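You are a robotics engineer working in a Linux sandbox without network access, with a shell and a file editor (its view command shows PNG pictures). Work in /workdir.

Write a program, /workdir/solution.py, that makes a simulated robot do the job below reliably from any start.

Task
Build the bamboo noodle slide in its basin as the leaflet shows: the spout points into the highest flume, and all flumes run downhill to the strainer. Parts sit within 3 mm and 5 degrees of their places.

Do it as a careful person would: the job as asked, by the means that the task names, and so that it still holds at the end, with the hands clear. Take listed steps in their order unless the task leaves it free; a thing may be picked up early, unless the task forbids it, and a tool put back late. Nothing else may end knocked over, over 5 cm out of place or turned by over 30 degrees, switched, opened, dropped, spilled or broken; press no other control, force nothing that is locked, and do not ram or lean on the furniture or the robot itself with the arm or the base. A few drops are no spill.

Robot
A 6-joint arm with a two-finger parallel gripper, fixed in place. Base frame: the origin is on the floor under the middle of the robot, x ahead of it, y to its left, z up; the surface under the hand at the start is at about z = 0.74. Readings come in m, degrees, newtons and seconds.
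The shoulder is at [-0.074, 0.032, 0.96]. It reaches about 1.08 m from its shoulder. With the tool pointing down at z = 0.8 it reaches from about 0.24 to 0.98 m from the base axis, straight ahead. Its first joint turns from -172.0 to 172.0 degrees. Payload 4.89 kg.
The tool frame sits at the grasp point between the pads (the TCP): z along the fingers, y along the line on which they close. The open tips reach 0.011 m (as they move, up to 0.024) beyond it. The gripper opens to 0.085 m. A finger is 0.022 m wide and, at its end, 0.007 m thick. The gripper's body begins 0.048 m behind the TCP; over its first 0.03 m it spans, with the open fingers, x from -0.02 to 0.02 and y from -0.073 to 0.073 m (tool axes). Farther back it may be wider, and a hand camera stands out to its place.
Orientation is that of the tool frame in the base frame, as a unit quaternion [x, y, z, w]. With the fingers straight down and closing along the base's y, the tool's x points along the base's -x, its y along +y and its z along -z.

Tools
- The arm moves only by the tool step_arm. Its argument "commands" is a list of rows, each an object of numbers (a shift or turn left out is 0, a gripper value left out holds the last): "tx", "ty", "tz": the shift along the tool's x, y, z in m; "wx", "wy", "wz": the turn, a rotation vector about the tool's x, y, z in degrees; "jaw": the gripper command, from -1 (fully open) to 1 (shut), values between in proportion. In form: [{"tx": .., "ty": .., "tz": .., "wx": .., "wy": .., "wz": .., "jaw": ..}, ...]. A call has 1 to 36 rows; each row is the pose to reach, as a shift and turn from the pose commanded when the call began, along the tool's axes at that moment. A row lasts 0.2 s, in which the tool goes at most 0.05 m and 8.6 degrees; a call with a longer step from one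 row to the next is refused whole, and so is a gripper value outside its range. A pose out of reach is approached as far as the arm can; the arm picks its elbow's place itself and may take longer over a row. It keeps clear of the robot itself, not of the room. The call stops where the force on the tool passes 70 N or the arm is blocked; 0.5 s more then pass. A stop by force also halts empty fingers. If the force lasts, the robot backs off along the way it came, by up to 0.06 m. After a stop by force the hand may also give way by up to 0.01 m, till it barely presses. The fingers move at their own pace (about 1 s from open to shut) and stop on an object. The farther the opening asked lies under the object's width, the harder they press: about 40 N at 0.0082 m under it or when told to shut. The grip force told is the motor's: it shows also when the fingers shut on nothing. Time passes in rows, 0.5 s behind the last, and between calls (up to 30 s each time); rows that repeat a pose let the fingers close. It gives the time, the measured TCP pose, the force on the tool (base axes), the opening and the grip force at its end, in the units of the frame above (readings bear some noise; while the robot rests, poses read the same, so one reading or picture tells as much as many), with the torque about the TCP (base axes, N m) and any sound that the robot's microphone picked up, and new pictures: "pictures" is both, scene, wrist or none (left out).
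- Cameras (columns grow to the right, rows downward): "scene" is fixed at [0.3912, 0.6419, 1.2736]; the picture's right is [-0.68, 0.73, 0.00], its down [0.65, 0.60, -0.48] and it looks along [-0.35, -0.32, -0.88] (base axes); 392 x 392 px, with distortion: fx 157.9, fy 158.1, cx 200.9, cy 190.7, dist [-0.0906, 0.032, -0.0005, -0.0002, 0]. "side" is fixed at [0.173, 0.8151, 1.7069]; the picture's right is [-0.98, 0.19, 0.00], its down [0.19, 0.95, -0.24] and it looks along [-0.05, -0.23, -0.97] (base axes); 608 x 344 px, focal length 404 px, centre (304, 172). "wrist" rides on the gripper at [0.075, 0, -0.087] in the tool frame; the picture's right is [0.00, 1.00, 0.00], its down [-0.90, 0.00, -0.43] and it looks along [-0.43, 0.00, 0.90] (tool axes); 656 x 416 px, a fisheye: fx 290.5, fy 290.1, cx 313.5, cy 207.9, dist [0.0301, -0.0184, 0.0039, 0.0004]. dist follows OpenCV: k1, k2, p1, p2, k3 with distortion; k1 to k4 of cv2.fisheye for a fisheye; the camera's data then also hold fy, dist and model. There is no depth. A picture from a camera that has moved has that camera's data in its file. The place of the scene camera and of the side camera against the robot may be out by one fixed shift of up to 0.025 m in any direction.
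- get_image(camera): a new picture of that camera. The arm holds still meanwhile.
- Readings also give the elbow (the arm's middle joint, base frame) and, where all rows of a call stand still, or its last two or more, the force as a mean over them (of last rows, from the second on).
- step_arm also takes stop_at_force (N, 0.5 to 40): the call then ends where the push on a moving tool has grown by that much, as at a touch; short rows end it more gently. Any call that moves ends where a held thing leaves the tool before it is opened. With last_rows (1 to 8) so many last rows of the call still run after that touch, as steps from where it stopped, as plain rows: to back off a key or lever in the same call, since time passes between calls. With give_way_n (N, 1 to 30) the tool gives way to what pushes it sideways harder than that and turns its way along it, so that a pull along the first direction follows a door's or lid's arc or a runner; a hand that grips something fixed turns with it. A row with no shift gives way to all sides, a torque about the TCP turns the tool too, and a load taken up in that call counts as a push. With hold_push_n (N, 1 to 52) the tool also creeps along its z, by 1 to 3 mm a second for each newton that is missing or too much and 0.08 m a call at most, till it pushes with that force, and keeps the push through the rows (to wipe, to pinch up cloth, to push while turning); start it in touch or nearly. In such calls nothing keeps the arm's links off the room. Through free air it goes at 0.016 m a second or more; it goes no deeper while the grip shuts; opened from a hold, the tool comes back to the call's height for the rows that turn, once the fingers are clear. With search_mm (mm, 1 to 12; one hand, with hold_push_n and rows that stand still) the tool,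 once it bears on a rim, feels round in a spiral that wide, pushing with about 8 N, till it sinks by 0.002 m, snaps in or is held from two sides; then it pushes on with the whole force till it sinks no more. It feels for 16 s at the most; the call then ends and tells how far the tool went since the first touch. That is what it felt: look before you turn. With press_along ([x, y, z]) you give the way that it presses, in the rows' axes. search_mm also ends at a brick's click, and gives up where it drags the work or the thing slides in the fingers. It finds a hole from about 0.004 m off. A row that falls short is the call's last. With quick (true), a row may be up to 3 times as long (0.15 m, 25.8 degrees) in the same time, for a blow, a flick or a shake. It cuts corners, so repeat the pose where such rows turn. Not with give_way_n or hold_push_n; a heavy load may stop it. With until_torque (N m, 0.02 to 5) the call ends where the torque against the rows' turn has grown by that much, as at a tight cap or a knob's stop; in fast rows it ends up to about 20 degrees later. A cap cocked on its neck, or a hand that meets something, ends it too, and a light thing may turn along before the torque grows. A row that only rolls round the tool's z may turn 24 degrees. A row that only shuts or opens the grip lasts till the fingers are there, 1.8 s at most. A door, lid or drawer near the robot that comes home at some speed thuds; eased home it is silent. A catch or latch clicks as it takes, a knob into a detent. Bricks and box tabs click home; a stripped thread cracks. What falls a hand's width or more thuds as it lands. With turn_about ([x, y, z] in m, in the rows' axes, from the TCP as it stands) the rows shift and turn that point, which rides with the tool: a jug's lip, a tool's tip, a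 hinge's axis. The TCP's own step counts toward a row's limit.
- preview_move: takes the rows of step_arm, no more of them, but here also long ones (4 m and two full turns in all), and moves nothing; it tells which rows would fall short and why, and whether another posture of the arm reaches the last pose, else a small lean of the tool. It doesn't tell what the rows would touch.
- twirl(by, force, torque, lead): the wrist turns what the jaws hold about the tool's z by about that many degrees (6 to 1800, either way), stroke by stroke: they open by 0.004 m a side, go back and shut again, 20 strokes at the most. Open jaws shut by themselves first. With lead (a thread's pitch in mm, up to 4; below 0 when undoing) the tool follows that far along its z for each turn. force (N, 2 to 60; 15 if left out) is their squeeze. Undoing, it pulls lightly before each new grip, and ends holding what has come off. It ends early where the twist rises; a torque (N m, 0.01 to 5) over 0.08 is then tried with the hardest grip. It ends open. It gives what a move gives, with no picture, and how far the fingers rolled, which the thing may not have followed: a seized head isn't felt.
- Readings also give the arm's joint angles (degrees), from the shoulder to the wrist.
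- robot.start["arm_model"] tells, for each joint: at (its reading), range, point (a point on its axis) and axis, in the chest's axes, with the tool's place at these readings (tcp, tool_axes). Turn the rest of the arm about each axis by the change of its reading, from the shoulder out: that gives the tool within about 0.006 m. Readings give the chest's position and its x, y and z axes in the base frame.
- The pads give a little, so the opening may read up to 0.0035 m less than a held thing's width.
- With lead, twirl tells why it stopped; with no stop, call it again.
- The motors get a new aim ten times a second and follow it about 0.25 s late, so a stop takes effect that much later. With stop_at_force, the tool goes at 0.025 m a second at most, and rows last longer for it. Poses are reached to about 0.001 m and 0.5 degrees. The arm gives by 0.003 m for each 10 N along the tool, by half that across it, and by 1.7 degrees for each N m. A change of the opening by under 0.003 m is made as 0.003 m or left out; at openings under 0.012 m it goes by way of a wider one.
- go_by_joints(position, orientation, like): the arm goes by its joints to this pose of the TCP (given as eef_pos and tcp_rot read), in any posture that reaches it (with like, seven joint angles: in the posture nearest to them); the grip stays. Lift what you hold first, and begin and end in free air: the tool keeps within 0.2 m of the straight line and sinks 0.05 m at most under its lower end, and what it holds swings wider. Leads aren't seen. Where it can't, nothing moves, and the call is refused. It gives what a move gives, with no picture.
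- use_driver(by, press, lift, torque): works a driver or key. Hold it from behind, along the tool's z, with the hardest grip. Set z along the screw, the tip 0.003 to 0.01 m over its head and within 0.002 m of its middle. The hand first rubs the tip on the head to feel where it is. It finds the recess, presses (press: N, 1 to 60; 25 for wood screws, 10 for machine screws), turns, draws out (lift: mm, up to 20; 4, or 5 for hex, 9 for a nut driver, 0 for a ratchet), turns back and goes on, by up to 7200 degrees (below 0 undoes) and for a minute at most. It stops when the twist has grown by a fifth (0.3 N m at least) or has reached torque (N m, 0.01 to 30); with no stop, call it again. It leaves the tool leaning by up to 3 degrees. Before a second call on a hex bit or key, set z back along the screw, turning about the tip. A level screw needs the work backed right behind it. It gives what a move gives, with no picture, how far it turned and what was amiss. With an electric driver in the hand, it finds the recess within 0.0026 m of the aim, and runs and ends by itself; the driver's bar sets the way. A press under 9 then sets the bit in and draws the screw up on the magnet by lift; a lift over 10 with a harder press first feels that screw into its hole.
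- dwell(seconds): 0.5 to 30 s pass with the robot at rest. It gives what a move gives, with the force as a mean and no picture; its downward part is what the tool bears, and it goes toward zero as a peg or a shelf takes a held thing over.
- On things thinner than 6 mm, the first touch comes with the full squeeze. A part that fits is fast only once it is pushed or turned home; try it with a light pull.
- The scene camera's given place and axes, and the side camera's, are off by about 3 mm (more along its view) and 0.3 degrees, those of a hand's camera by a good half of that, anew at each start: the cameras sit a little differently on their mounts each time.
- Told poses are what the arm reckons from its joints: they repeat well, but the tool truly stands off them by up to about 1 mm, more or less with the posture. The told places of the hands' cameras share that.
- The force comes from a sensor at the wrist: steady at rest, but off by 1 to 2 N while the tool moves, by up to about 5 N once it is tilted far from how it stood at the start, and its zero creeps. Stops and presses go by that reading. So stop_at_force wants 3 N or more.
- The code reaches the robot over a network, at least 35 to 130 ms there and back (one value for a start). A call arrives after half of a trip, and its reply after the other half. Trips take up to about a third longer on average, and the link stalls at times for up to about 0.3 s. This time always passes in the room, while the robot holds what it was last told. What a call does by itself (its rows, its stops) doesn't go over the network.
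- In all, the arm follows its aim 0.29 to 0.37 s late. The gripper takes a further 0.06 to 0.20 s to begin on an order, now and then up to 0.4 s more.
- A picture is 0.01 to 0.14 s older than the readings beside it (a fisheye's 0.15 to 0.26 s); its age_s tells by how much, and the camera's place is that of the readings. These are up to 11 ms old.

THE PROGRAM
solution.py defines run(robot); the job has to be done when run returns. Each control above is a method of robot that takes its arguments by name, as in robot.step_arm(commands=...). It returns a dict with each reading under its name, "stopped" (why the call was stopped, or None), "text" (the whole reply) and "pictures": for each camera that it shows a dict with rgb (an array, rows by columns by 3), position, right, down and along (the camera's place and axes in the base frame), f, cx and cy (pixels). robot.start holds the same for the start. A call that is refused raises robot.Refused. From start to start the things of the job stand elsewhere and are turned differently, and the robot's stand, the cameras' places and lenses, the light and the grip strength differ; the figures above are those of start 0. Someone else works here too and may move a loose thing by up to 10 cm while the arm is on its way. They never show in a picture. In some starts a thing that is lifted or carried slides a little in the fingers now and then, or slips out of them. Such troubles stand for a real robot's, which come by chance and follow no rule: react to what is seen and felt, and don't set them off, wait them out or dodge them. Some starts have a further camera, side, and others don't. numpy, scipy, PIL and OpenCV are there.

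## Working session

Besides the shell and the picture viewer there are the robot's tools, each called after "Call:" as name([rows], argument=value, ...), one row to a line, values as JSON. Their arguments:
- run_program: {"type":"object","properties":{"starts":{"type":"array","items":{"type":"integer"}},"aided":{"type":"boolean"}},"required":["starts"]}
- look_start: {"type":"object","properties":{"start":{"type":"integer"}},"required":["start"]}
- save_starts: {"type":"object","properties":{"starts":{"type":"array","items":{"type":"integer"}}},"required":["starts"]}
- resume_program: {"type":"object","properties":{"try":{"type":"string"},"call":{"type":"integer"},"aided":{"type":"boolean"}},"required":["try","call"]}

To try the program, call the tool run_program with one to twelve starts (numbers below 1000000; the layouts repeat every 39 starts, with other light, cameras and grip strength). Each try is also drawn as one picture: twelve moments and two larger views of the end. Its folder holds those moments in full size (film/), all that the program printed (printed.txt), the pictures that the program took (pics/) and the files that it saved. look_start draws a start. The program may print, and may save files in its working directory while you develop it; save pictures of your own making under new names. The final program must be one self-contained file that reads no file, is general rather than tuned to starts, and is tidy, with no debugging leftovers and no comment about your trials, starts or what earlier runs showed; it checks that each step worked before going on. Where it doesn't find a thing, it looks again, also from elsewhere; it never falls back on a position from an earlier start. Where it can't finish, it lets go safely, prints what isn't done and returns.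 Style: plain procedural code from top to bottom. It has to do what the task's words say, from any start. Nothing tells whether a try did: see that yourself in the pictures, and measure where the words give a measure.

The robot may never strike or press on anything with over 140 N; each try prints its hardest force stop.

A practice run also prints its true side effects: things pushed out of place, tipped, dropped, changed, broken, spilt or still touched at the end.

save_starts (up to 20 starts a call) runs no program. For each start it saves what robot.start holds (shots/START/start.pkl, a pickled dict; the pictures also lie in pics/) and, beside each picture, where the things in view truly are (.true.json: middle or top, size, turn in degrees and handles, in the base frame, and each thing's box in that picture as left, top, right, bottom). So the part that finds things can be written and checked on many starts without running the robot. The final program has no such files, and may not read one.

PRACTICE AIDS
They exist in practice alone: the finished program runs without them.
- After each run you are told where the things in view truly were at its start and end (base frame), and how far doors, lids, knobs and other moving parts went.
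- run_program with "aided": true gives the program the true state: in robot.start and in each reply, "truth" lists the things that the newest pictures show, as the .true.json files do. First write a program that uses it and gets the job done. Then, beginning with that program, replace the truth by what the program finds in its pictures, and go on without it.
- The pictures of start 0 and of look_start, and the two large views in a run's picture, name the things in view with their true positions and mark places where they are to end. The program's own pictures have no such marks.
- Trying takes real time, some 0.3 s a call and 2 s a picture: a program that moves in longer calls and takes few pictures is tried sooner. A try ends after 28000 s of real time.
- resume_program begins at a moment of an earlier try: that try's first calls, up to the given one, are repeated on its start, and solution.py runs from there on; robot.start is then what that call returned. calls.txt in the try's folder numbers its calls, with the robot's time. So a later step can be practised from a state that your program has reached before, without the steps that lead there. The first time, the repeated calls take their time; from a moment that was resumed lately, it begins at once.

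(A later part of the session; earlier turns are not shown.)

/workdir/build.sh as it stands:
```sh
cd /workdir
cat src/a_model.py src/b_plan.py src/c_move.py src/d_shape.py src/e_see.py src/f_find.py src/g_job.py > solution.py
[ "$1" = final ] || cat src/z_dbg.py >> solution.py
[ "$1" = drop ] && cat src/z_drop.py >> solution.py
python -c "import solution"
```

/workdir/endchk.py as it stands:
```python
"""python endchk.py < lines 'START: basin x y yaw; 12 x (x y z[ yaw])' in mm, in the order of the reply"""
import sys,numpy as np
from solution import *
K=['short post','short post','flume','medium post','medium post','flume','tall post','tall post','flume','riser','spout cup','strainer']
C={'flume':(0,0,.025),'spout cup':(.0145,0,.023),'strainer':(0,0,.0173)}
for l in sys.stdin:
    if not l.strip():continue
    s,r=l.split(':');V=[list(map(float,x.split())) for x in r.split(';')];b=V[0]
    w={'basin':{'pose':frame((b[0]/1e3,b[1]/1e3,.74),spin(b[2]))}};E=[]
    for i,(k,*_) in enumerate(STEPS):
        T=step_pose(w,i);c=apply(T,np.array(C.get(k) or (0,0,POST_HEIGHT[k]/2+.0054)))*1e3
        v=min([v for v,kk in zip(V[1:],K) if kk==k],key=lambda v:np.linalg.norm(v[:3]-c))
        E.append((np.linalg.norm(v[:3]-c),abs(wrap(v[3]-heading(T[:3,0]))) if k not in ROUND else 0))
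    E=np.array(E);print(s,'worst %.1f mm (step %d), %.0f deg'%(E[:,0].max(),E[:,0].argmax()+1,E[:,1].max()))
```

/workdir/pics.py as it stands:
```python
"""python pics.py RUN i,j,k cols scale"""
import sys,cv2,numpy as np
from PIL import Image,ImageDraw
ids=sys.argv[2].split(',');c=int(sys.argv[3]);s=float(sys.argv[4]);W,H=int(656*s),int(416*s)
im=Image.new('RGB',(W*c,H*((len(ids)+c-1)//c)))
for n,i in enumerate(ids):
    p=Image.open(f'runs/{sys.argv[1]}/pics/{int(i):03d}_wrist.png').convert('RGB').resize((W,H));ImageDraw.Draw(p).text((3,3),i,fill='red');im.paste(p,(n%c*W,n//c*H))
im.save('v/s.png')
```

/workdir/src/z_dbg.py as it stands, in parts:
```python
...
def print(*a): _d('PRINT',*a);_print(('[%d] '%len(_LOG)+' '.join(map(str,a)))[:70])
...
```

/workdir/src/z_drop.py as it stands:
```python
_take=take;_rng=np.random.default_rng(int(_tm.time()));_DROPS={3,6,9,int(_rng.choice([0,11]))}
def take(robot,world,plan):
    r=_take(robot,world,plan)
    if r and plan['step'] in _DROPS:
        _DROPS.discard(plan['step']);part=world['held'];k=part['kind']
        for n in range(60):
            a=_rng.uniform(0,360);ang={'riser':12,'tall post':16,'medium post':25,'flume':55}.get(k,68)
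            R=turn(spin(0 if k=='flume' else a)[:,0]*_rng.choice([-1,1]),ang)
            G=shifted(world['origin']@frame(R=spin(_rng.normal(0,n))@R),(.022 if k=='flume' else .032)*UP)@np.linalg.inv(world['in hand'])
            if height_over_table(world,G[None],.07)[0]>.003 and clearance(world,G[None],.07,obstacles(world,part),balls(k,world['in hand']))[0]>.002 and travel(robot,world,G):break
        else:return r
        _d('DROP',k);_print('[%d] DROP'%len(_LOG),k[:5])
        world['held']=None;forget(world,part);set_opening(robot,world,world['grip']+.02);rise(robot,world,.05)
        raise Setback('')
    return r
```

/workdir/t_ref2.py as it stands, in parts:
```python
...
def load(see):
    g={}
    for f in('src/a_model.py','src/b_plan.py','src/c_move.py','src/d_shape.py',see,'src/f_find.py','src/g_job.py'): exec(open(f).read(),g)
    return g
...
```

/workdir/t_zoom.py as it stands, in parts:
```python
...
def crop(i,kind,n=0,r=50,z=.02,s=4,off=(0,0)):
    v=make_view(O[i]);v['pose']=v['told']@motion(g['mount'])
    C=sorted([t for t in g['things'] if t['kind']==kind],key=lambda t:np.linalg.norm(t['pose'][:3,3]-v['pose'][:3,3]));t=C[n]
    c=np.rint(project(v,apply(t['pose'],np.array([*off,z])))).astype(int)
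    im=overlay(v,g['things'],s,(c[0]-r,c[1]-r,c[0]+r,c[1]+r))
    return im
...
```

Call:
run_program(starts=[2028,2029,2030,2031,2032,2033,2034,2035,2036,2037,2038,2039])

```text
start 2028: the program ran to its end; ended at 659 s after 338 calls; force stops 0; side effects: none; picture: runs/038_start2028/film.png
truly, at the start (base frame, m): somen slide basin middle [0.252, 0.562, 0.75], turned -90.0 degrees; short bamboo post middle [0.14, 0.401, 0.759], turned 100.0 degrees; short bamboo post middle [0.139, 0.319, 0.759], turned 142.0 degrees; bamboo flume middle [0.063, 0.545, 0.765], turned -91.0 degrees; medium bamboo post middle [0.254, 0.328, 0.78], turned 179.0 degrees; medium bamboo post middle [0.308, 0.357, 0.78], turned 116.0 degrees; bamboo flume middle [0.286, 0.749, 0.765], turned -1.0 degrees; tall bamboo post middle [0.223, 0.398, 0.801], turned -73.0 degrees; tall bamboo post middle [0.202, 0.31, 0.801], turned -63.0 degrees; bamboo flume middle [0.275, 0.813, 0.765], turned 4.0 degrees; bamboo riser middle [0.353, 0.279, 0.829], turned -66.0 degrees; spout cup middle [0.058, 0.673, 0.763], turned -150.0 degrees; noodle strainer middle [0.143, 0.787, 0.757], turned -26.0 degrees; slide leaflet middle [0.48, 0.556, 0.873], turned -88.0 degrees
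truly, at the end (base frame, m): somen slide basin middle [0.252, 0.562, 0.75], turned -90.0 degrees; short bamboo post middle [0.184, 0.484, 0.767], turned 85.0 degrees; short bamboo post middle [0.184, 0.564, 0.767], turned 113.0 degrees; bamboo flume middle [0.184, 0.524, 0.801], turned 90.0 degrees; medium bamboo post middle [0.307, 0.475, 0.788], turned -166.0 degrees; medium bamboo post middle [0.226, 0.474, 0.788], turned 130.0 degrees; bamboo flume middle [0.266, 0.475, 0.843], turned -180.0 degrees; tall bamboo post middle [0.314, 0.516, 0.809], turned -95.0 degrees; tall bamboo post middle [0.314, 0.597, 0.809], turned -46.0 degrees; bamboo flume middle [0.313, 0.556, 0.885], turned -90.0 degrees; bamboo riser middle [0.313, 0.657, 0.837], turned -29.0 degrees; spout cup middle [0.313, 0.642, 0.939], turned -91.0 degrees; noodle strainer middle [0.189, 0.621, 0.765], turned -41.0 degrees; slide leaflet middle [0.48, 0.556, 0.873], turned -88.0 degrees
Setback: the riser slipped out of the fingers.

start 2029: the program ran to its end; ended at 552 s after 306 calls; force stops 0; side effects: none; picture: runs/038_start2029/film.png
truly, at the start (base frame, m): somen slide basin middle [0.164, 0.618, 0.75], turned -88.0 degrees; short bamboo post middle [0.026, 0.439, 0.759], turned -154.0 degrees; short bamboo post middle [0.225, 0.428, 0.759], turned -170.0 degrees; bamboo flume middle [0.007, 0.55, 0.765], turned -84.0 degrees; medium bamboo post middle [0.274, 0.424, 0.78], turned -72.0 degrees; medium bamboo post middle [0.012, 0.358, 0.78], turned -99.0 degrees; bamboo flume middle [0.208, 0.794, 0.765], turned 4.0 degrees; tall bamboo post middle [0.124, 0.386, 0.801], turned -122.0 degrees; tall bamboo post middle [0.152, 0.329, 0.801],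 turned -91.0 degrees; bamboo flume middle [0.239, 0.874, 0.765], turned -11.0 degrees; bamboo riser middle [0.235, 0.375, 0.829], turned -92.0 degrees; spout cup middle [-0.001, 0.803, 0.763], turned -131.0 degrees; noodle strainer middle [0.103, 0.889, 0.757], turned 52.0 degrees; slide leaflet middle [0.428, 0.593, 0.873], turned -93.0 degrees
truly, at the end (base frame, m): somen slide basin middle [0.164, 0.618, 0.75], turned -88.0 degrees; short bamboo post middle [0.099, 0.537, 0.767], turned -152.0 degrees; short bamboo post middle [0.096, 0.617, 0.767], turned -78.0 degrees; bamboo flume middle [0.18, 0.53, 0.843], turned -178.0 degrees; medium bamboo post middle [0.221, 0.532, 0.788], turned -58.0 degrees; medium bamboo post middle [0.141, 0.529, 0.788], turned -113.0 degrees; bamboo flume middle [0.097, 0.577, 0.801], turned 92.0 degrees; tall bamboo post middle [0.227, 0.574, 0.809], turned -132.0 degrees; tall bamboo post middle [0.224, 0.654, 0.809], turned -71.0 degrees; bamboo flume middle [0.226, 0.614, 0.885], turned -88.0 degrees; bamboo riser middle [0.223, 0.715, 0.837], turned -80.0 degrees; spout cup middle [0.223, 0.7, 0.939], turned -89.0 degrees; noodle strainer middle [0.1, 0.675, 0.765], turned 56.0 degrees; slide leaflet middle [0.428, 0.593, 0.873], turned -93.0 degrees

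start 2030: the program ran to its end; ended at 610 s after 325 calls; force stops 0; side effects: none; picture: runs/038_start2030/film.png
truly, at the start (base frame, m): somen slide basin middle [0.495, 0.325, 0.75], turned -135.0 degrees; short bamboo post middle [0.262, 0.313, 0.759], turned -44.0 degrees; short bamboo post middle [0.307, 0.199, 0.759], turned -49.0 degrees; bamboo flume middle [0.385, 0.468, 0.765], turned -134.0 degrees; medium bamboo post middle [0.451, 0.137, 0.78], turned 33.0 degrees; medium bamboo post middle [0.438, 0.052, 0.78], turned 3.0 degrees; bamboo flume middle [0.633, 0.448, 0.765], turned -55.0 degrees; tall bamboo post middle [0.351, 0.221, 0.801], turned -151.0 degrees; tall bamboo post middle [0.283, 0.263, 0.801], turned -117.0 degrees; bamboo flume middle [0.7, 0.516, 0.765], turned -38.0 degrees; bamboo riser middle [0.39, 0.146, 0.829], turned -162.0 degrees; spout cup middle [0.537, 0.544, 0.763], turned -92.0 degrees; noodle strainer middle [0.582, 0.658, 0.757], turned -110.0 degrees; slide leaflet middle [0.714, 0.173, 0.873], turned -134.0 degrees
truly, at the end (base frame, m): somen slide basin middle [0.495, 0.325, 0.75], turned -135.0 degrees; short bamboo post middle [0.391, 0.319, 0.767], turned -44.0 degrees; short bamboo post middle [0.448, 0.375, 0.767], turned -64.0 degrees; bamboo flume middle [0.442, 0.253, 0.843], turned 135.0 degrees; medium bamboo post middle [0.47, 0.225, 0.788], turned 47.0 degrees; medium bamboo post middle [0.413, 0.281, 0.788], turned 32.0 degrees; bamboo flume middle [0.419, 0.347, 0.801], turned 45.0 degrees; tall bamboo post middle [0.562, 0.305, 0.809], turned -152.0 degrees; tall bamboo post middle [0.505, 0.248, 0.809], turned -149.0 degrees; bamboo flume middle [0.533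, 0.277, 0.885], turned -136.0 degrees; bamboo riser middle [0.605, 0.347, 0.837], turned -148.0 degrees; spout cup middle [0.596, 0.337, 0.939], turned -134.0 degrees; noodle strainer middle [0.493, 0.411, 0.765], turned -124.0 degrees; slide leaflet middle [0.714, 0.173, 0.873], turned -134.0 degrees

start 2031: the program ran to its end; ended at 633 s after 333 calls; force stops 0; side effects: none; picture: runs/038_start2031/film.png
truly, at the start (base frame, m): somen slide basin middle [0.577, 0.392, 0.75], turned -141.0 degrees; short bamboo post middle [0.338, 0.319, 0.759], turned 39.0 degrees; short bamboo post middle [0.416, 0.281, 0.759], turned 60.0 degrees; bamboo flume middle [0.457, 0.547, 0.765], turned -155.0 degrees; medium bamboo post middle [0.384, 0.444, 0.78], turned -42.0 degrees; medium bamboo post middle [0.513, 0.17, 0.78], turned 23.0 degrees; bamboo flume middle [0.722, 0.505, 0.765], turned -47.0 degrees; tall bamboo post middle [0.357, 0.373, 0.801], turned -123.0 degrees; tall bamboo post middle [0.374, 0.253, 0.801], turned -131.0 degrees; bamboo flume middle [0.785, 0.576, 0.765], turned 119.0 degrees; bamboo riser middle [0.435, 0.198, 0.829], turned -164.0 degrees; spout cup middle [0.568, 0.645, 0.763], turned 119.0 degrees; noodle strainer middle [0.641, 0.693, 0.757], turned -132.0 degrees; slide leaflet middle [0.758, 0.222, 0.873], turned -135.0 degrees
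truly, at the end (base frame, m): somen slide basin middle [0.577, 0.392, 0.75], turned -141.0 degrees; short bamboo post middle [0.535, 0.446, 0.767], turned 18.0 degrees; short bamboo post middle [0.474, 0.395, 0.767], turned 85.0 degrees; bamboo flume middle [0.517, 0.326, 0.843], turned 129.0 degrees; medium bamboo post middle [0.543, 0.295, 0.788], turned -64.0 degrees; medium bamboo post middle [0.492, 0.356, 0.788], turned 49.0 degrees; bamboo flume middle [0.504, 0.421, 0.801], turned 39.0 degrees; tall bamboo post middle [0.581, 0.315, 0.809], turned 168.0 degrees; tall bamboo post middle [0.643, 0.366, 0.809], turned -123.0 degrees; bamboo flume middle [0.611, 0.341, 0.885], turned -141.0 degrees; bamboo riser middle [0.69, 0.404, 0.837], turned -173.0 degrees; spout cup middle [0.678, 0.395, 0.939], turned -141.0 degrees; noodle strainer middle [0.583, 0.478, 0.765], turned -137.0 degrees; slide leaflet middle [0.758, 0.222, 0.873], turned -135.0 degrees
Setback: the riser slipped out of the fingers.

start 2032: the program ran to its end; ended at 551 s after 300 calls; force stops 0; side effects: none; picture: runs/038_start2032/film.png
truly, at the start (base frame, m): somen slide basin middle [0.199, 0.569, 0.75], turned -87.0 degrees; short bamboo post middle [-0.022, 0.346, 0.759], turned 128.0 degrees; short bamboo post middle [0.233, 0.385, 0.759], turned -91.0 degrees; bamboo flume middle [-0.009, 0.56, 0.765], turned -86.0 degrees; medium bamboo post middle [0.276, 0.324, 0.78], turned 10.0 degrees; medium bamboo post middle [0.093, 0.4, 0.78], turned -172.0 degrees; bamboo flume middle [0.208, 0.748, 0.765], turned -2.0 degrees; tall bamboo post middle [0.124, 0.337, 0.801], turned -111.0 degrees; tall bamboo post middle [0.17, 0.285, 0.801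], turned -104.0 degrees; bamboo flume middle [0.204, 0.821, 0.765], turned 2.0 degrees; bamboo riser middle [0.228, 0.299, 0.829], turned -67.0 degrees; spout cup middle [0.006, 0.698, 0.763], turned -166.0 degrees; noodle strainer middle [0.04, 0.808, 0.757], turned 86.0 degrees; slide leaflet middle [0.425, 0.63, 0.873], turned -90.0 degrees
truly, at the end (base frame, m): somen slide basin middle [0.199, 0.569, 0.75], turned -87.0 degrees; short bamboo post middle [0.131, 0.568, 0.767], turned 130.0 degrees; short bamboo post middle [0.135, 0.488, 0.767], turned -73.0 degrees; bamboo flume middle [0.217, 0.482, 0.843], turned -177.0 degrees; medium bamboo post middle [0.258, 0.485, 0.788], turned 28.0 degrees; medium bamboo post middle [0.177, 0.48, 0.788], turned -93.0 degrees; bamboo flume middle [0.133, 0.527, 0.801], turned 93.0 degrees; tall bamboo post middle [0.263, 0.527, 0.809], turned -122.0 degrees; tall bamboo post middle [0.259, 0.607, 0.809], turned -94.0 degrees; bamboo flume middle [0.261, 0.567, 0.885], turned -87.0 degrees; bamboo riser middle [0.255, 0.668, 0.837], turned -45.0 degrees; spout cup middle [0.256, 0.653, 0.939], turned -87.0 degrees; noodle strainer middle [0.133, 0.625, 0.765], turned 74.0 degrees; slide leaflet middle [0.425, 0.63, 0.873], turned -90.0 degrees

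start 2033: the program ran to its end; ended at 561 s after 304 calls; force stops 0; side effects: none; picture: runs/038_start2033/film.png
truly, at the start (base frame, m): somen slide basin middle [0.185, 0.575, 0.75], turned 92.0 degrees; short bamboo post middle [0.016, 0.35, 0.759], turned -43.0 degrees; short bamboo post middle [0.072, 0.401, 0.759], turned -50.0 degrees; bamboo flume middle [0.021, 0.576, 0.765], turned -92.0 degrees; medium bamboo post middle [-0.008, 0.415, 0.78], turned -152.0 degrees; medium bamboo post middle [-0.04, 0.58, 0.78], turned 136.0 degrees; bamboo flume middle [0.198, 0.743, 0.765], turned 1.0 degrees; tall bamboo post middle [0.258, 0.405, 0.801], turned -67.0 degrees; tall bamboo post middle [0.133, 0.353, 0.801], turned -129.0 degrees; bamboo flume middle [0.212, 0.818, 0.765], turned -8.0 degrees; bamboo riser middle [0.291, 0.332, 0.829], turned -61.0 degrees; spout cup middle [0.012, 0.76, 0.763], turned 12.0 degrees; noodle strainer middle [0.038, 0.848, 0.757], turned -74.0 degrees
truly, at the end (base frame, m): somen slide basin middle [0.185, 0.575, 0.75], turned 92.0 degrees; short bamboo post middle [0.253, 0.575, 0.767], turned -43.0 degrees; short bamboo post middle [0.251, 0.655, 0.767], turned -64.0 degrees; bamboo flume middle [0.169, 0.663, 0.843], turned 2.0 degrees; medium bamboo post middle [0.208, 0.664, 0.788], turned -164.0 degrees; medium bamboo post middle [0.129, 0.662, 0.788], turned 122.0 degrees; bamboo flume middle [0.252, 0.616, 0.801], turned -88.0 degrees; tall bamboo post middle [0.122, 0.62, 0.809], turned -49.0 degrees; tall bamboo post middle [0.124, 0.54, 0.809], turned -111.0 degrees; bamboo flume middle [0.123, 0.58, 0.885], turned 92.0 degrees; bamboo riser middle [0.126, 0.478,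 0.837], turned -22.0 degrees; spout cup middle [0.126, 0.493, 0.939], turned 92.0 degrees; noodle strainer middle [0.249, 0.518, 0.765], turned -101.0 degrees; slide leaflet middle [0.422, 0.584, 0.873], turned -89.0 degrees

start 2034: the program ran to its end; ended at 667 s after 329 calls; force stops 0; side effects: none; picture: runs/038_start2034/film.png
truly, at the start (base frame, m): somen slide basin middle [0.246, 0.546, 0.75], turned -90.0 degrees; short bamboo post middle [0.326, 0.376, 0.759], turned 56.0 degrees; short bamboo post middle [0.118, 0.303, 0.759], turned 100.0 degrees; bamboo flume middle [0.069, 0.56, 0.765], turned -88.0 degrees; medium bamboo post middle [0.421, 0.292, 0.78], turned -71.0 degrees; medium bamboo post middle [0.187, 0.35, 0.78], turned 93.0 degrees; bamboo flume middle [0.222, 0.736, 0.765], turned -7.0 degrees; tall bamboo post middle [0.137, 0.373, 0.801], turned -83.0 degrees; tall bamboo post middle [0.306, 0.324, 0.801], turned -92.0 degrees; bamboo flume middle [0.277, 0.812, 0.765], turned 3.0 degrees; bamboo riser middle [0.274, 0.381, 0.829], turned -103.0 degrees; spout cup middle [0.03, 0.713, 0.763], turned 83.0 degrees; noodle strainer middle [0.148, 0.821, 0.757], turned -179.0 degrees
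truly, at the end (base frame, m): somen slide basin middle [0.246, 0.546, 0.75], turned -90.0 degrees; short bamboo post middle [0.177, 0.548, 0.767], turned -80.0 degrees; short bamboo post middle [0.177, 0.468, 0.767], turned 113.0 degrees; bamboo flume middle [0.259, 0.458, 0.843], turned 180.0 degrees; medium bamboo post middle [0.299, 0.457, 0.788], turned -40.0 degrees; medium bamboo post middle [0.219, 0.458, 0.788], turned 108.0 degrees; bamboo flume middle [0.176, 0.508, 0.801], turned 90.0 degrees; tall bamboo post middle [0.307, 0.499, 0.81], turned -99.0 degrees; tall bamboo post middle [0.308, 0.579, 0.809], turned -74.0 degrees; bamboo flume middle [0.307, 0.539, 0.885], turned -91.0 degrees; bamboo riser middle [0.308, 0.64, 0.837], turned -89.0 degrees; spout cup middle [0.308, 0.625, 0.939], turned -90.0 degrees; noodle strainer middle [0.184, 0.605, 0.765], turned -179.0 degrees; slide leaflet middle [0.482, 0.536, 0.873], turned -91.0 degrees
Setback: the flume is gone from its place.

start 2035: the program ran to its end; ended at 666 s after 375 calls; force stops 0; side effects: none; picture: runs/038_start2035/film.png
truly, at the start (base frame, m): somen slide basin middle [0.192, 0.561, 0.75], turned -94.0 degrees; short bamboo post middle [0.013, 0.428, 0.759], turned 28.0 degrees; short bamboo post middle [0.005, 0.351, 0.759], turned 22.0 degrees; bamboo flume middle [0.025, 0.543, 0.765], turned -100.0 degrees; medium bamboo post middle [0.163, 0.361, 0.78], turned -12.0 degrees; medium bamboo post middle [0.217, 0.388, 0.78], turned -97.0 degrees; bamboo flume middle [0.175, 0.742, 0.765], turned 6.0 degrees; tall bamboo post middle [0.11, 0.383, 0.801], turned -97.0 degrees; tall bamboo post middle [0.108, 0.279, 0.801], turned -93.0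 degrees; bamboo flume middle [0.192, 0.822, 0.765], turned 2.0 degrees; bamboo riser middle [0.248, 0.316, 0.829], turned -94.0 degrees; spout cup middle [-0.009, 0.694, 0.763], turned -75.0 degrees; noodle strainer middle [0.007, 0.793, 0.757], turned -81.0 degrees
truly, at the end (base frame, m): somen slide basin middle [0.192, 0.561, 0.75], turned -94.0 degrees; short bamboo post middle [0.119, 0.488, 0.767], turned 53.0 degrees; short bamboo post middle [0.124, 0.567, 0.767], turned 17.0 degrees; bamboo flume middle [0.2, 0.472, 0.843], turned 176.0 degrees; medium bamboo post middle [0.241, 0.47, 0.788], turned -14.0 degrees; medium bamboo post middle [0.161, 0.475, 0.788], turned -86.0 degrees; bamboo flume middle [0.122, 0.527, 0.801], turned 86.0 degrees; tall bamboo post middle [0.252, 0.511, 0.809], turned -143.0 degrees; tall bamboo post middle [0.256, 0.591, 0.809], turned -82.0 degrees; bamboo flume middle [0.253, 0.551, 0.885], turned -94.0 degrees; bamboo riser middle [0.26, 0.652, 0.837], turned -79.0 degrees; spout cup middle [0.259, 0.637, 0.939], turned -94.0 degrees; noodle strainer middle [0.133, 0.624, 0.765], turned -101.0 degrees; slide leaflet middle [0.422, 0.551, 0.873], turned -90.0 degrees
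Setback: the short post could not be set in its place.

start 2036: the program ran to its end; ended at 620 s after 316 calls; force stops 0; side effects: none; picture: runs/038_start2036/film.png
truly, at the start (base frame, m): somen slide basin middle [0.337, 0.579, 0.75], turned -90.0 degrees; short bamboo post middle [0.125, 0.413, 0.759], turned -141.0 degrees; short bamboo post middle [0.121, 0.353, 0.759], turned -172.0 degrees; bamboo flume middle [0.162, 0.62, 0.765], turned 110.0 degrees; medium bamboo post middle [0.372, 0.337, 0.78], turned 21.0 degrees; medium bamboo post middle [0.259, 0.381, 0.78], turned 23.0 degrees; bamboo flume middle [0.304, 0.763, 0.765], turned -176.0 degrees; tall bamboo post middle [0.312, 0.392, 0.801], turned -92.0 degrees; tall bamboo post middle [0.421, 0.353, 0.801], turned -98.0 degrees; bamboo flume middle [0.291, 0.854, 0.765], turned 4.0 degrees; bamboo riser middle [0.394, 0.414, 0.829], turned -91.0 degrees; spout cup middle [0.169, 0.771, 0.763], turned 134.0 degrees; noodle strainer middle [0.152, 0.866, 0.757], turned 148.0 degrees
truly, at the end (base frame, m): somen slide basin middle [0.337, 0.58, 0.75], turned -91.0 degrees; short bamboo post middle [0.268, 0.503, 0.767], turned 180.0 degrees; short bamboo post middle [0.268, 0.583, 0.767], turned -172.0 degrees; bamboo flume middle [0.349, 0.492, 0.843], turned 179.0 degrees; medium bamboo post middle [0.39, 0.491, 0.788], turned 35.0 degrees; medium bamboo post middle [0.309, 0.492, 0.788], turned 38.0 degrees; bamboo flume middle [0.268, 0.543, 0.801], turned 89.0 degrees; tall bamboo post middle [0.398, 0.533, 0.809], turned -141.0 degrees; tall bamboo post middle [0.399, 0.613, 0.809], turned -83.0 degrees; bamboo flume middle [0.399, 0.573, 0.885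], turned -91.0 degrees; bamboo riser middle [0.399, 0.674, 0.837], turned -94.0 degrees; spout cup middle [0.4, 0.66, 0.939], turned -91.0 degrees; noodle strainer middle [0.275, 0.64, 0.765], turned 132.0 degrees; slide leaflet middle [0.563, 0.617, 0.873], turned -90.0 degrees

start 2037: the program ran to its end; ended at 541 s after 302 calls; force stops 0; side effects: none; picture: runs/038_start2037/film.png
truly, at the start (base frame, m): somen slide basin middle [0.518, 0.334, 0.75], turned -135.0 degrees; short bamboo post middle [0.474, 0.031, 0.759], turned -78.0 degrees; short bamboo post middle [0.268, 0.243, 0.759], turned 120.0 degrees; bamboo flume middle [0.395, 0.47, 0.765], turned 26.0 degrees; medium bamboo post middle [0.231, 0.29, 0.78], turned 89.0 degrees; medium bamboo post middle [0.377, 0.22, 0.78], turned -143.0 degrees; bamboo flume middle [0.679, 0.448, 0.765], turned 131.0 degrees; tall bamboo post middle [0.326, 0.345, 0.801], turned -104.0 degrees; tall bamboo post middle [0.323, 0.174, 0.801], turned -120.0 degrees; bamboo flume middle [0.711, 0.536, 0.765], turned -39.0 degrees; bamboo riser middle [0.46, 0.118, 0.829], turned -141.0 degrees; spout cup middle [0.566, 0.524, 0.763], turned 132.0 degrees; noodle strainer middle [0.566, 0.64, 0.757], turned -2.0 degrees; slide leaflet middle [0.719, 0.174, 0.873], turned -135.0 degrees
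truly, at the end (base frame, m): somen slide basin middle [0.518, 0.335, 0.75], turned -135.0 degrees; short bamboo post middle [0.472, 0.384, 0.767], turned -3.0 degrees; short bamboo post middle [0.415, 0.328, 0.767], turned 104.0 degrees; bamboo flume middle [0.466, 0.263, 0.843], turned 135.0 degrees; medium bamboo post middle [0.494, 0.235, 0.788], turned 72.0 degrees; medium bamboo post middle [0.437, 0.291, 0.788], turned -85.0 degrees; bamboo flume middle [0.443, 0.357, 0.801], turned 45.0 degrees; tall bamboo post middle [0.529, 0.258, 0.809], turned -166.0 degrees; tall bamboo post middle [0.586, 0.315, 0.809], turned -103.0 degrees; bamboo flume middle [0.557, 0.287, 0.885], turned -135.0 degrees; bamboo riser middle [0.629, 0.358, 0.837], turned -114.0 degrees; spout cup middle [0.619, 0.348, 0.939], turned -135.0 degrees; noodle strainer middle [0.516, 0.421, 0.765], turned -16.0 degrees; slide leaflet middle [0.719, 0.174, 0.873], turned -135.0 degrees

start 2038: the program ran to its end; ended at 567 s after 303 calls; force stops 0; side effects: none; picture: runs/038_start2038/film.png
truly, at the start (base frame, m): somen slide basin middle [0.237, 0.595, 0.75], turned -92.0 degrees; short bamboo post middle [0.034, 0.436, 0.759], turned 170.0 degrees; short bamboo post middle [0.234, 0.336, 0.759], turned -117.0 degrees; bamboo flume middle [0.027, 0.619, 0.765], turned 80.0 degrees; medium bamboo post middle [0.182, 0.332, 0.78], turned 163.0 degrees; medium bamboo post middle [0.099, 0.331, 0.78], turned -73.0 degrees; bamboo flume middle [0.227, 0.785, 0.765], turned -6.0 degrees; tall bamboo post middle [0.193, 0.396, 0.801], turned -68.0 degrees; tall bamboo post middle [0.128, 0.426, 0.801], turned -100.0 degrees; bamboo flume middle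 [0.285, 0.857, 0.765], turned -1.0 degrees; bamboo riser middle [0.328, 0.399, 0.829], turned -116.0 degrees; spout cup middle [0.056, 0.757, 0.763], turned -75.0 degrees; noodle strainer middle [0.075, 0.858, 0.757], turned -177.0 degrees; slide leaflet middle [0.484, 0.625, 0.873], turned -90.0 degrees
truly, at the end (base frame, m): somen slide basin middle [0.237, 0.595, 0.75], turned -92.0 degrees; short bamboo post middle [0.165, 0.52, 0.767], turned 151.0 degrees; short bamboo post middle [0.169, 0.6, 0.767], turned 166.0 degrees; bamboo flume middle [0.248, 0.507, 0.843], turned 177.0 degrees; medium bamboo post middle [0.287, 0.505, 0.788], turned 160.0 degrees; medium bamboo post middle [0.207, 0.508, 0.788], turned -59.0 degrees; bamboo flume middle [0.167, 0.56, 0.801], turned 87.0 degrees; tall bamboo post middle [0.3, 0.626, 0.809], turned -59.0 degrees; tall bamboo post middle [0.297, 0.546, 0.809], turned -112.0 degrees; bamboo flume middle [0.298, 0.586, 0.885], turned -93.0 degrees; bamboo riser middle [0.302, 0.688, 0.837], turned -105.0 degrees; spout cup middle [0.302, 0.673, 0.939], turned -94.0 degrees; noodle strainer middle [0.177, 0.657, 0.765], turned 167.0 degrees; slide leaflet middle [0.484, 0.625, 0.873], turned -90.0 degrees

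start 2039: the program ran to its end; ended at 532 s after 299 calls; force stops 0; side effects: none; picture: runs/038_start2039/film.png
truly, at the start (base frame, m): somen slide basin middle [0.57, 0.36, 0.75], turned -133.0 degrees; short bamboo post middle [0.348, 0.394, 0.759], turned 132.0 degrees; short bamboo post middle [0.275, 0.328, 0.759], turned 146.0 degrees; bamboo flume middle [0.443, 0.498, 0.765], turned -137.0 degrees; medium bamboo post middle [0.515, 0.065, 0.78], turned -151.0 degrees; medium bamboo post middle [0.458, 0.207, 0.78], turned 33.0 degrees; bamboo flume middle [0.679, 0.51, 0.765], turned -42.0 degrees; tall bamboo post middle [0.392, 0.3, 0.801], turned -147.0 degrees; tall bamboo post middle [0.378, 0.239, 0.801], turned -132.0 degrees; bamboo flume middle [0.751, 0.547, 0.765], turned -55.0 degrees; bamboo riser middle [0.424, 0.124, 0.829], turned -114.0 degrees; spout cup middle [0.549, 0.582, 0.763], turned -132.0 degrees; noodle strainer middle [0.608, 0.671, 0.757], turned 68.0 degrees
truly, at the end (base frame, m): somen slide basin middle [0.57, 0.36, 0.75], turned -133.0 degrees; short bamboo post middle [0.467, 0.35, 0.767], turned 119.0 degrees; short bamboo post middle [0.521, 0.409, 0.767], turned 132.0 degrees; bamboo flume middle [0.52, 0.287, 0.843], turned 137.0 degrees; medium bamboo post middle [0.549, 0.26, 0.788], turned -131.0 degrees; medium bamboo post middle [0.491, 0.314, 0.788], turned 65.0 degrees; bamboo flume middle [0.494, 0.379, 0.801], turned 47.0 degrees; tall bamboo post middle [0.584, 0.284, 0.809], turned -173.0 degrees; tall bamboo post middle [0.638, 0.343, 0.809], turned -127.0 degrees; bamboo flume middle [0.61, 0.313, 0.885], turned -133.0 degrees; bamboo riser middle [0.68, 0.387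, 0.837], turned -98.0 degrees; spout cup middle [0.67, 0.377, 0.939], turned -134.0 degrees; noodle strainer middle [0.565, 0.446, 0.765], turned 56.0 degrees; slide leaflet middle [0.731, 0.195, 0.873], turned -135.0 degrees
```

```bash
cd /workdir && python endchk.py <<'E'
2028: 252 562 -90;184 484 767;184 564 767;184 524 801 90;307 475 788;226 474 788;266 475 843 -180;314 516 809;314 597 809;313 556 885 -90;313 657 837;313 642 939 -91;189 621 765
2029: 164 618 -88;99 537 767;96 617 767;180 530 843 -178;221 532 788;141 529 788;97 577 801 92;227 574 809;224 654 809;226 614 885 -88;223 715 837;223 700 939 -89;100 675 765
2030: 495 325 -135;391 319 767;448 375 767;442 253 843 135;470 225 788;413 281 788;419 347 801 45;562 305 809;505 248 809;533 277 885 -136;605 347 837;596 337 939 -134;493 411 765
2031: 577 392 -141;535 446 767;474 395 767;517 326 843 129;543 295 788;492 356 788;504 421 801 39;581 315 809;643 366 809;611 341 885 -141;690 404 837;678 395 939 -141;583 478 765
2032: 199 569 -87;131 568 767;135 488 767;217 482 843 -177;258 485 788;177 480 788;133 527 801 93;263 527 809;259 607 809;261 567 885 -87;255 668 837;256 653 939 -87;133 625 765
2033: 185 575 92;253 575 767;251 655 767;169 663 843 2;208 664 788;129 662 788;252 616 801 -88;122 620 809;124 540 809;123 580 885 92;126 478 837;126 493 939 92;249 518 765
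2034: 246 546 -90;177 548 767;177 468 767;259 458 843 180;299 457 788;219 458 788;176 508 801 90;307 499 810;308 579 809;307 539 885 -91;308 640 837;308 625 939 -90;184 605 765
2035: 192 561 -94;119 488 767;124 567 767;200 472 843 176;241 470 788;161 475 788;122 527 801 86;252 511 809;256 591 809;253 551 885 -94;260 652 837;259 637 939 -94;133 624 765
2036: 337 580 -91;268 503 767;268 583 767;349 492 843 179;390 491 788;309 492 788;268 543 801 89;398 533 809;399 613 809;399 573 885 -91;399 674 837;400 660 939 -91;275 640 765
2037: 518 335 -135;472 384 767;415 328 767;466 263 843 135;494 235 788;437 291 788;443 357 801 45;529 258 809;586 315 809;557 287 885 -135;629 358 837;619 348 939 -135;516 421 765
2038: 237 595 -92;165 520 767;169 600 767;248 507 843 177;287 505 788;207 508 788;167 560 801 87;300 626 809;297 546 809;298 586 885 -93;302 688 837;302 673 939 -94;177 657 765
2039: 570 360 -133;467 350 767;521 409 767;520 287 843 137;549 260 788;491 314 788;494 379 801 47;584 284 809;638 343 809;610 313 885 -133;680 387 837;670 377 939 -134;565 446 765
E
python - <<'E'
import json,glob
for f in sorted(glob.glob('/workdir/runs/038_start2035/pics/*wrist.json'))[12:62]:
    p=json.load(open(f));print(f[-14:-11],[round(v,3) for v in p['position']],end='; ')
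E
python - <<'E'
from PIL import Image,ImageDraw
import glob
im=Image.new('RGB',(4*400,3*260))
for n,d in enumerate(sorted(glob.glob('/workdir/runs/038_*'))):
    f=sorted(glob.glob(d+'/pics/*wrist.png'))[-1]
    p=Image.open(f).convert('RGB').crop((130,90,530,350));ImageDraw.Draw(p).text((3,3),d[-4:],fill='red');im.paste(p,(n%4*400,n//4*260))
im.save('/workdir/v/ends.png')
E
```

```text
2028 worst 1.5 mm (step 6), 1 deg
2029 worst 1.2 mm (step 7), 1 deg
2030 worst 1.7 mm (step 11), 1 deg
2031 worst 1.1 mm (step 1), 0 deg
2032 worst 1.4 mm (step 11), 0 deg
2033 worst 1.5 mm (step 6), 0 deg
2034 worst 2.0 mm (step 4), 1 deg
2035 worst 1.4 mm (step 6), 0 deg
2036 worst 1.7 mm (step 11), 0 deg
2037 worst 0.9 mm (step 3), 0 deg
2038 worst 1.5 mm (step 2), 2 deg
2039 worst 1.4 mm (step 3), 1 deg
054 [-0.038, 0.736, 0.913]; 059 [-0.04, 0.734, 0.859]; 065 [0.071, 0.584, 0.903]; 067 [0.07, 0.585, 0.883]; 071 [0.069, 0.585, 0.868]; 074 [0.069, 0.585, 0.922]; 078 [-0.023, 0.363, 0.91]; 082 [-0.025, 0.363, 0.857]; 088 [0.063, 0.438, 0.9]; 090 [0.065, 0.441, 0.88]; 095 [0.066, 0.441, 0.878]; 098 [0.065, 0.441, 0.88]; 103 [0.066, 0.439, 0.878]; 106 [0.065, 0.44, 0.879]; 111 [0.067, 0.44, 0.878]; 114 [0.064, 0.44, 0.879]; 119 [0.063, 0.44, 0.877]; 122 [0.064, 0.44, 0.879]; 127 [0.066, 0.441, 0.877]; 130 [0.063, 0.44, 0.878]; 135 [0.064, 0.437, 0.873]; 139 [-0.028, 0.36, 0.888]; 148 [0.15, 0.396, 1.157]; 152 [0.023, 0.446, 1.156]; 155 [0.019, 0.574, 1.156]; 158 [0.01, 0.744, 1.156]; 161 [0.171, 0.736, 1.156]; 166 [0.039, 0.356, 0.912]; 170 [0.04, 0.357, 0.857]; 175 [0.175, 0.436, 0.901]; 177 [0.175, 0.437, 0.882]; 181 [0.175, 0.436, 0.866]; 184 [0.175, 0.435, 0.921]; 188 [0.007, 0.277, 0.912]; 192 [0.007, 0.275, 0.856]; 198 [0.12, 0.491, 0.899]; 200 [0.12, 0.491, 0.88]; 203 [0.12, 0.492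, 0.865]; 206 [0.12, 0.491, 0.919]; 211 [0.102, 0.734, 0.931]; 214 [0.101, 0.733, 0.876]; 220 [0.118, 0.451, 0.946]; 222 [0.118, 0.453, 0.927]; 225 [0.119, 0.453, 0.912]; 228 [0.118, 0.453, 0.967]; 233 [0.292, 0.374, 0.951]; 236 [0.292, 0.374, 0.896]; 241 [0.236, 0.476, 0.939]; 244 [0.236, 0.477, 0.92]; 247 [0.238, 0.478, 0.904]; 
```

View /workdir/v/ends.png

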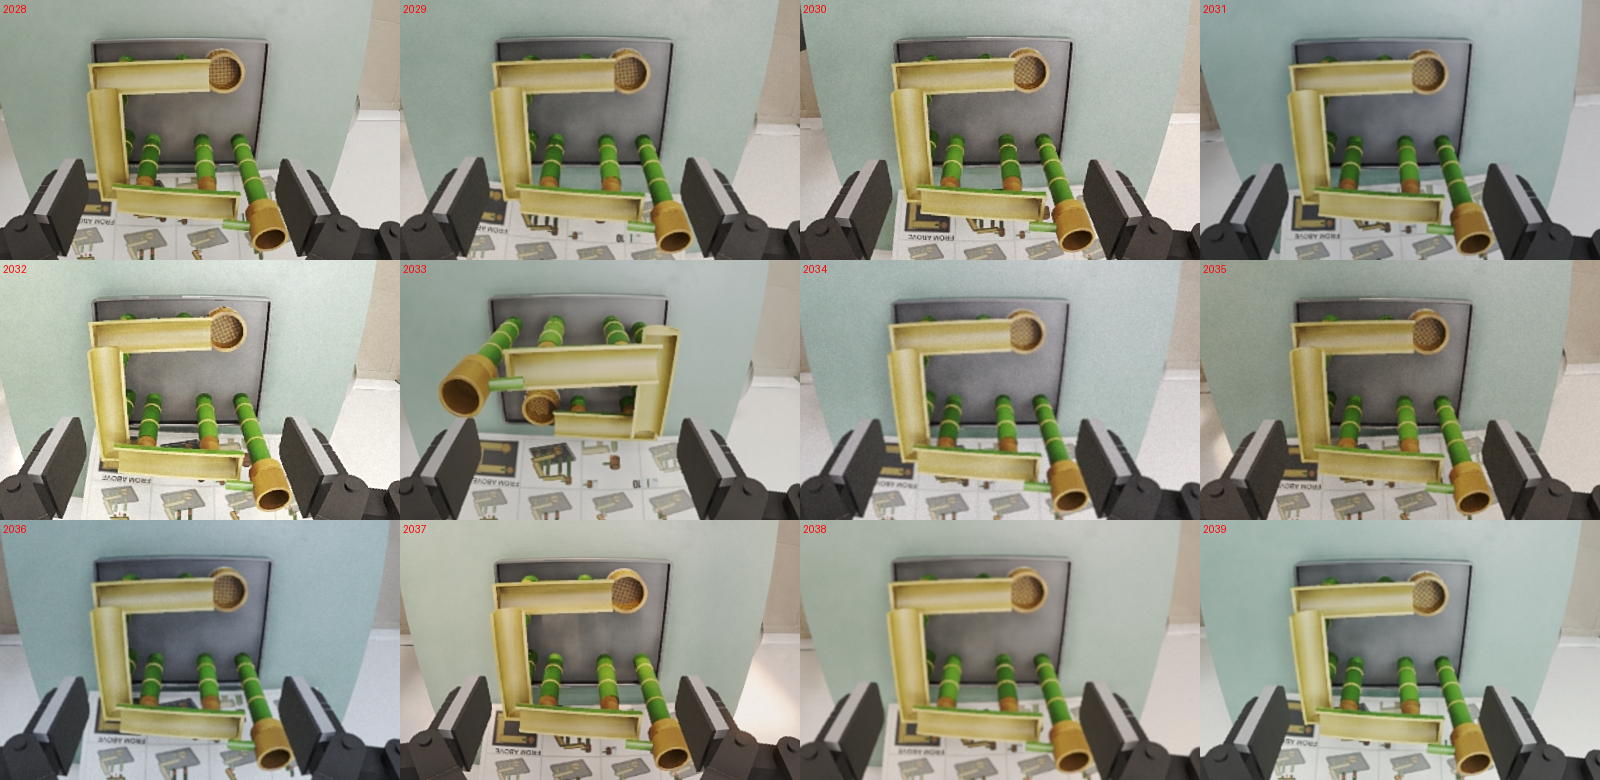

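```bash
cd /workdir && python pics.py 038_start2035 82,88,90,95,98,103,130,135,177 3 0.75 && cp v/s.png v/s2035.png && python - <<'E'
import json,glob
for r in ('2028','2031'):
    print(r)
    for f in sorted(glob.glob(f'/workdir/runs/038_start{r}/pics/*wrist.json'))[-34:-10]:
        p=json.load(open(f));print(f[-14:-11],[round(v,2) for v in p['position']],end='; ')
    print()
E
```

```text
2028
266 [0.27, 0.54, 0.97]; 269 [0.27, 0.54, 0.95]; 272 [0.27, 0.54, 1.01]; 276 [0.2, 0.81, 0.93]; 279 [0.2, 0.81, 0.88]; 285 [0.32, 0.63, 1.03]; 287 [0.31, 0.63, 1.01]; 291 [0.31, 0.63, 1.0]; 294 [0.31, 0.63, 1.05]; 297 [0.37, 0.35, 1.04]; 300 [0.37, 0.35, 0.99]; 309 [0.22, 0.39, 1.16]; 312 [0.06, 0.39, 1.16]; 315 [0.08, 0.56, 1.16]; 318 [0.06, 0.73, 1.16]; 321 [0.22, 0.73, 1.16]; 326 [0.38, 0.36, 1.04]; 329 [0.38, 0.36, 0.99]; 335 [0.3, 0.73, 1.03]; 337 [0.3, 0.73, 1.01]; 341 [0.3, 0.73, 0.99]; 344 [0.3, 0.73, 1.05]; 348 [0.05, 0.61, 0.92]; 351 [0.05, 0.61, 0.87]; 
2031
256 [0.57, 0.34, 0.95]; 260 [0.57, 0.34, 0.94]; 263 [0.57, 0.34, 0.99]; 267 [0.74, 0.64, 0.93]; 270 [0.74, 0.64, 0.87]; 277 [0.56, 0.29, 1.03]; 279 [0.56, 0.28, 1.01]; 282 [0.56, 0.28, 0.99]; 285 [0.56, 0.28, 1.05]; 291 [0.49, 0.25, 1.04]; 294 [0.49, 0.25, 0.99]; 301 [0.42, 0.31, 1.16]; 305 [0.32, 0.44, 1.16]; 308 [0.47, 0.53, 1.16]; 311 [0.59, 0.65, 1.16]; 314 [0.69, 0.53, 1.16]; 317 [0.54, 0.28, 1.04]; 321 [0.54, 0.28, 0.98]; 327 [0.74, 0.47, 1.03]; 329 [0.73, 0.47, 1.01]; 332 [0.73, 0.47, 0.99]; 335 [0.73, 0.47, 1.05]; 340 [0.51, 0.66, 0.92]; 343 [0.5, 0.66, 0.87]; 
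```

View /workdir/v/s2035.png

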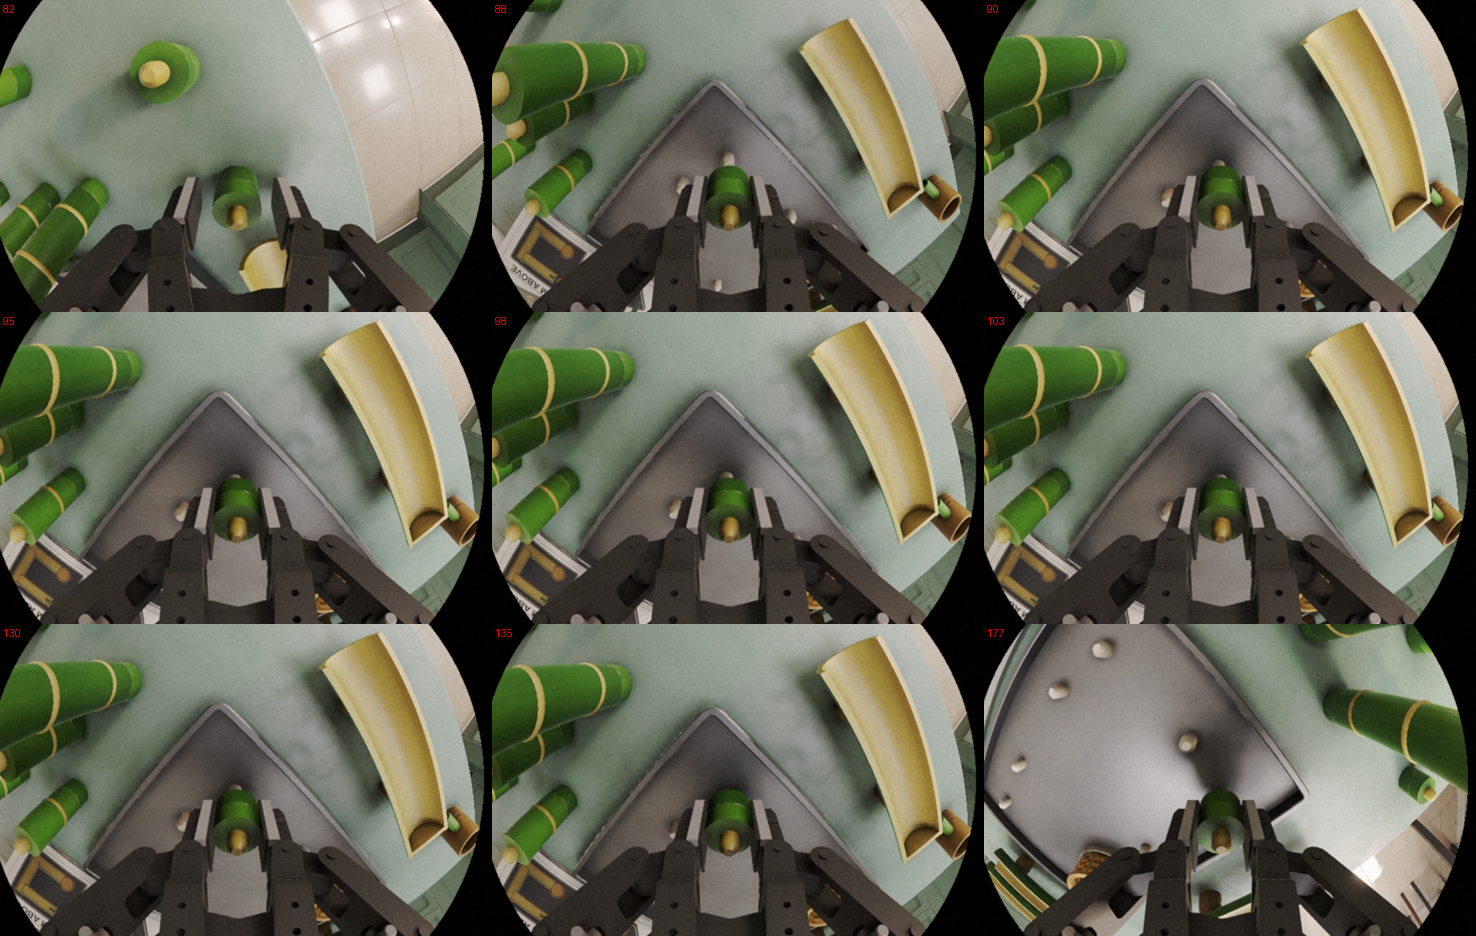

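```bash
cd /workdir && sh build.sh && python - <<'E'
from PIL import Image,ImageDraw
im=Image.new('RGB',(3*492,2*312))
for n,(r,i) in enumerate([('2028',300),('2028',309),('2028',326),('2031',294),('2031',301),('2031',317)]):
    p=Image.open(f'/workdir/runs/038_start{r}/pics/{i:03d}_wrist.png').convert('RGB').resize((492,312));ImageDraw.Draw(p).text((3,3),f'{r} {i}',fill='red');im.paste(p,(n%3*492,n//3*312))
im.save('/workdir/v/s.png')
E
```

```text
(no output)
```

View /workdir/v/s.png

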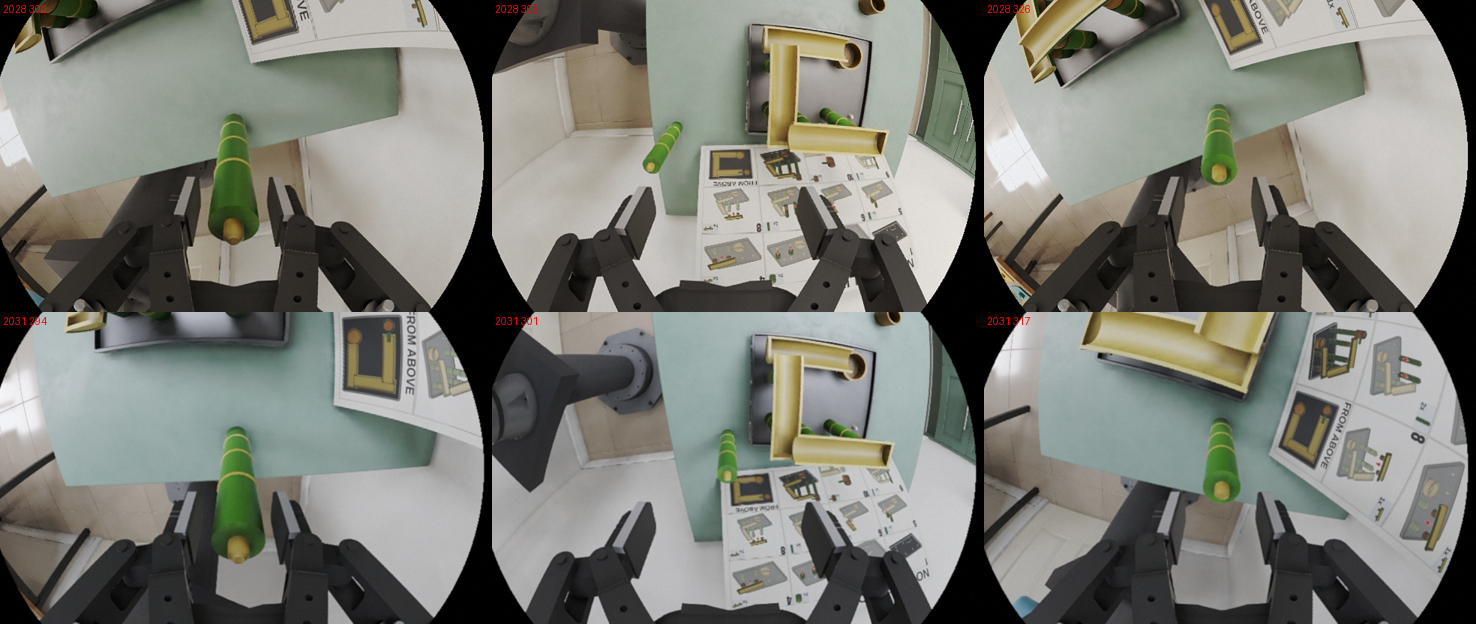

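Call:
run_program(starts=[2035], aided=true)

```text
start 2035: the program ran to its end; ended at 564 s after 300 calls; force stops 0; side effects: none; picture: runs/039_start2035/film.png
truly, at the start (base frame, m): somen slide basin middle [0.192, 0.561, 0.75], turned -94.0 degrees; short bamboo post middle [0.013, 0.428, 0.759], turned 28.0 degrees; short bamboo post middle [0.005, 0.351, 0.759], turned 22.0 degrees; bamboo flume middle [0.025, 0.543, 0.765], turned -100.0 degrees; medium bamboo post middle [0.163, 0.361, 0.78], turned -12.0 degrees; medium bamboo post middle [0.217, 0.388, 0.78], turned -97.0 degrees; bamboo flume middle [0.175, 0.742, 0.765], turned 6.0 degrees; tall bamboo post middle [0.11, 0.383, 0.801], turned -97.0 degrees; tall bamboo post middle [0.108, 0.279, 0.801], turned -93.0 degrees; bamboo flume middle [0.192, 0.822, 0.765], turned 2.0 degrees; bamboo riser middle [0.248, 0.316, 0.829], turned -94.0 degrees; spout cup middle [-0.009, 0.694, 0.763], turned -75.0 degrees; noodle strainer middle [0.007, 0.793, 0.757], turned -81.0 degrees
truly, at the end (base frame, m): somen slide basin middle [0.192, 0.561, 0.75], turned -94.0 degrees; short bamboo post middle [0.119, 0.487, 0.767], turned 10.0 degrees; short bamboo post middle [0.124, 0.567, 0.767], turned 20.0 degrees; bamboo flume middle [0.2, 0.473, 0.843], turned 176.0 degrees; medium bamboo post middle [0.24, 0.47, 0.788], turned -17.0 degrees; medium bamboo post middle [0.161, 0.475, 0.788], turned -85.0 degrees; bamboo flume middle [0.122, 0.528, 0.801], turned 86.0 degrees; tall bamboo post middle [0.251, 0.511, 0.809], turned -143.0 degrees; tall bamboo post middle [0.256, 0.591, 0.809], turned -81.0 degrees; bamboo flume middle [0.252, 0.551, 0.885], turned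 -94.0 degrees; bamboo riser middle [0.26, 0.651, 0.837], turned -82.0 degrees; spout cup middle [0.259, 0.637, 0.939], turned -94.0 degrees; noodle strainer middle [0.134, 0.624, 0.765], turned -100.0 degrees; slide leaflet middle [0.422, 0.551, 0.873], turned -90.0 degrees
```

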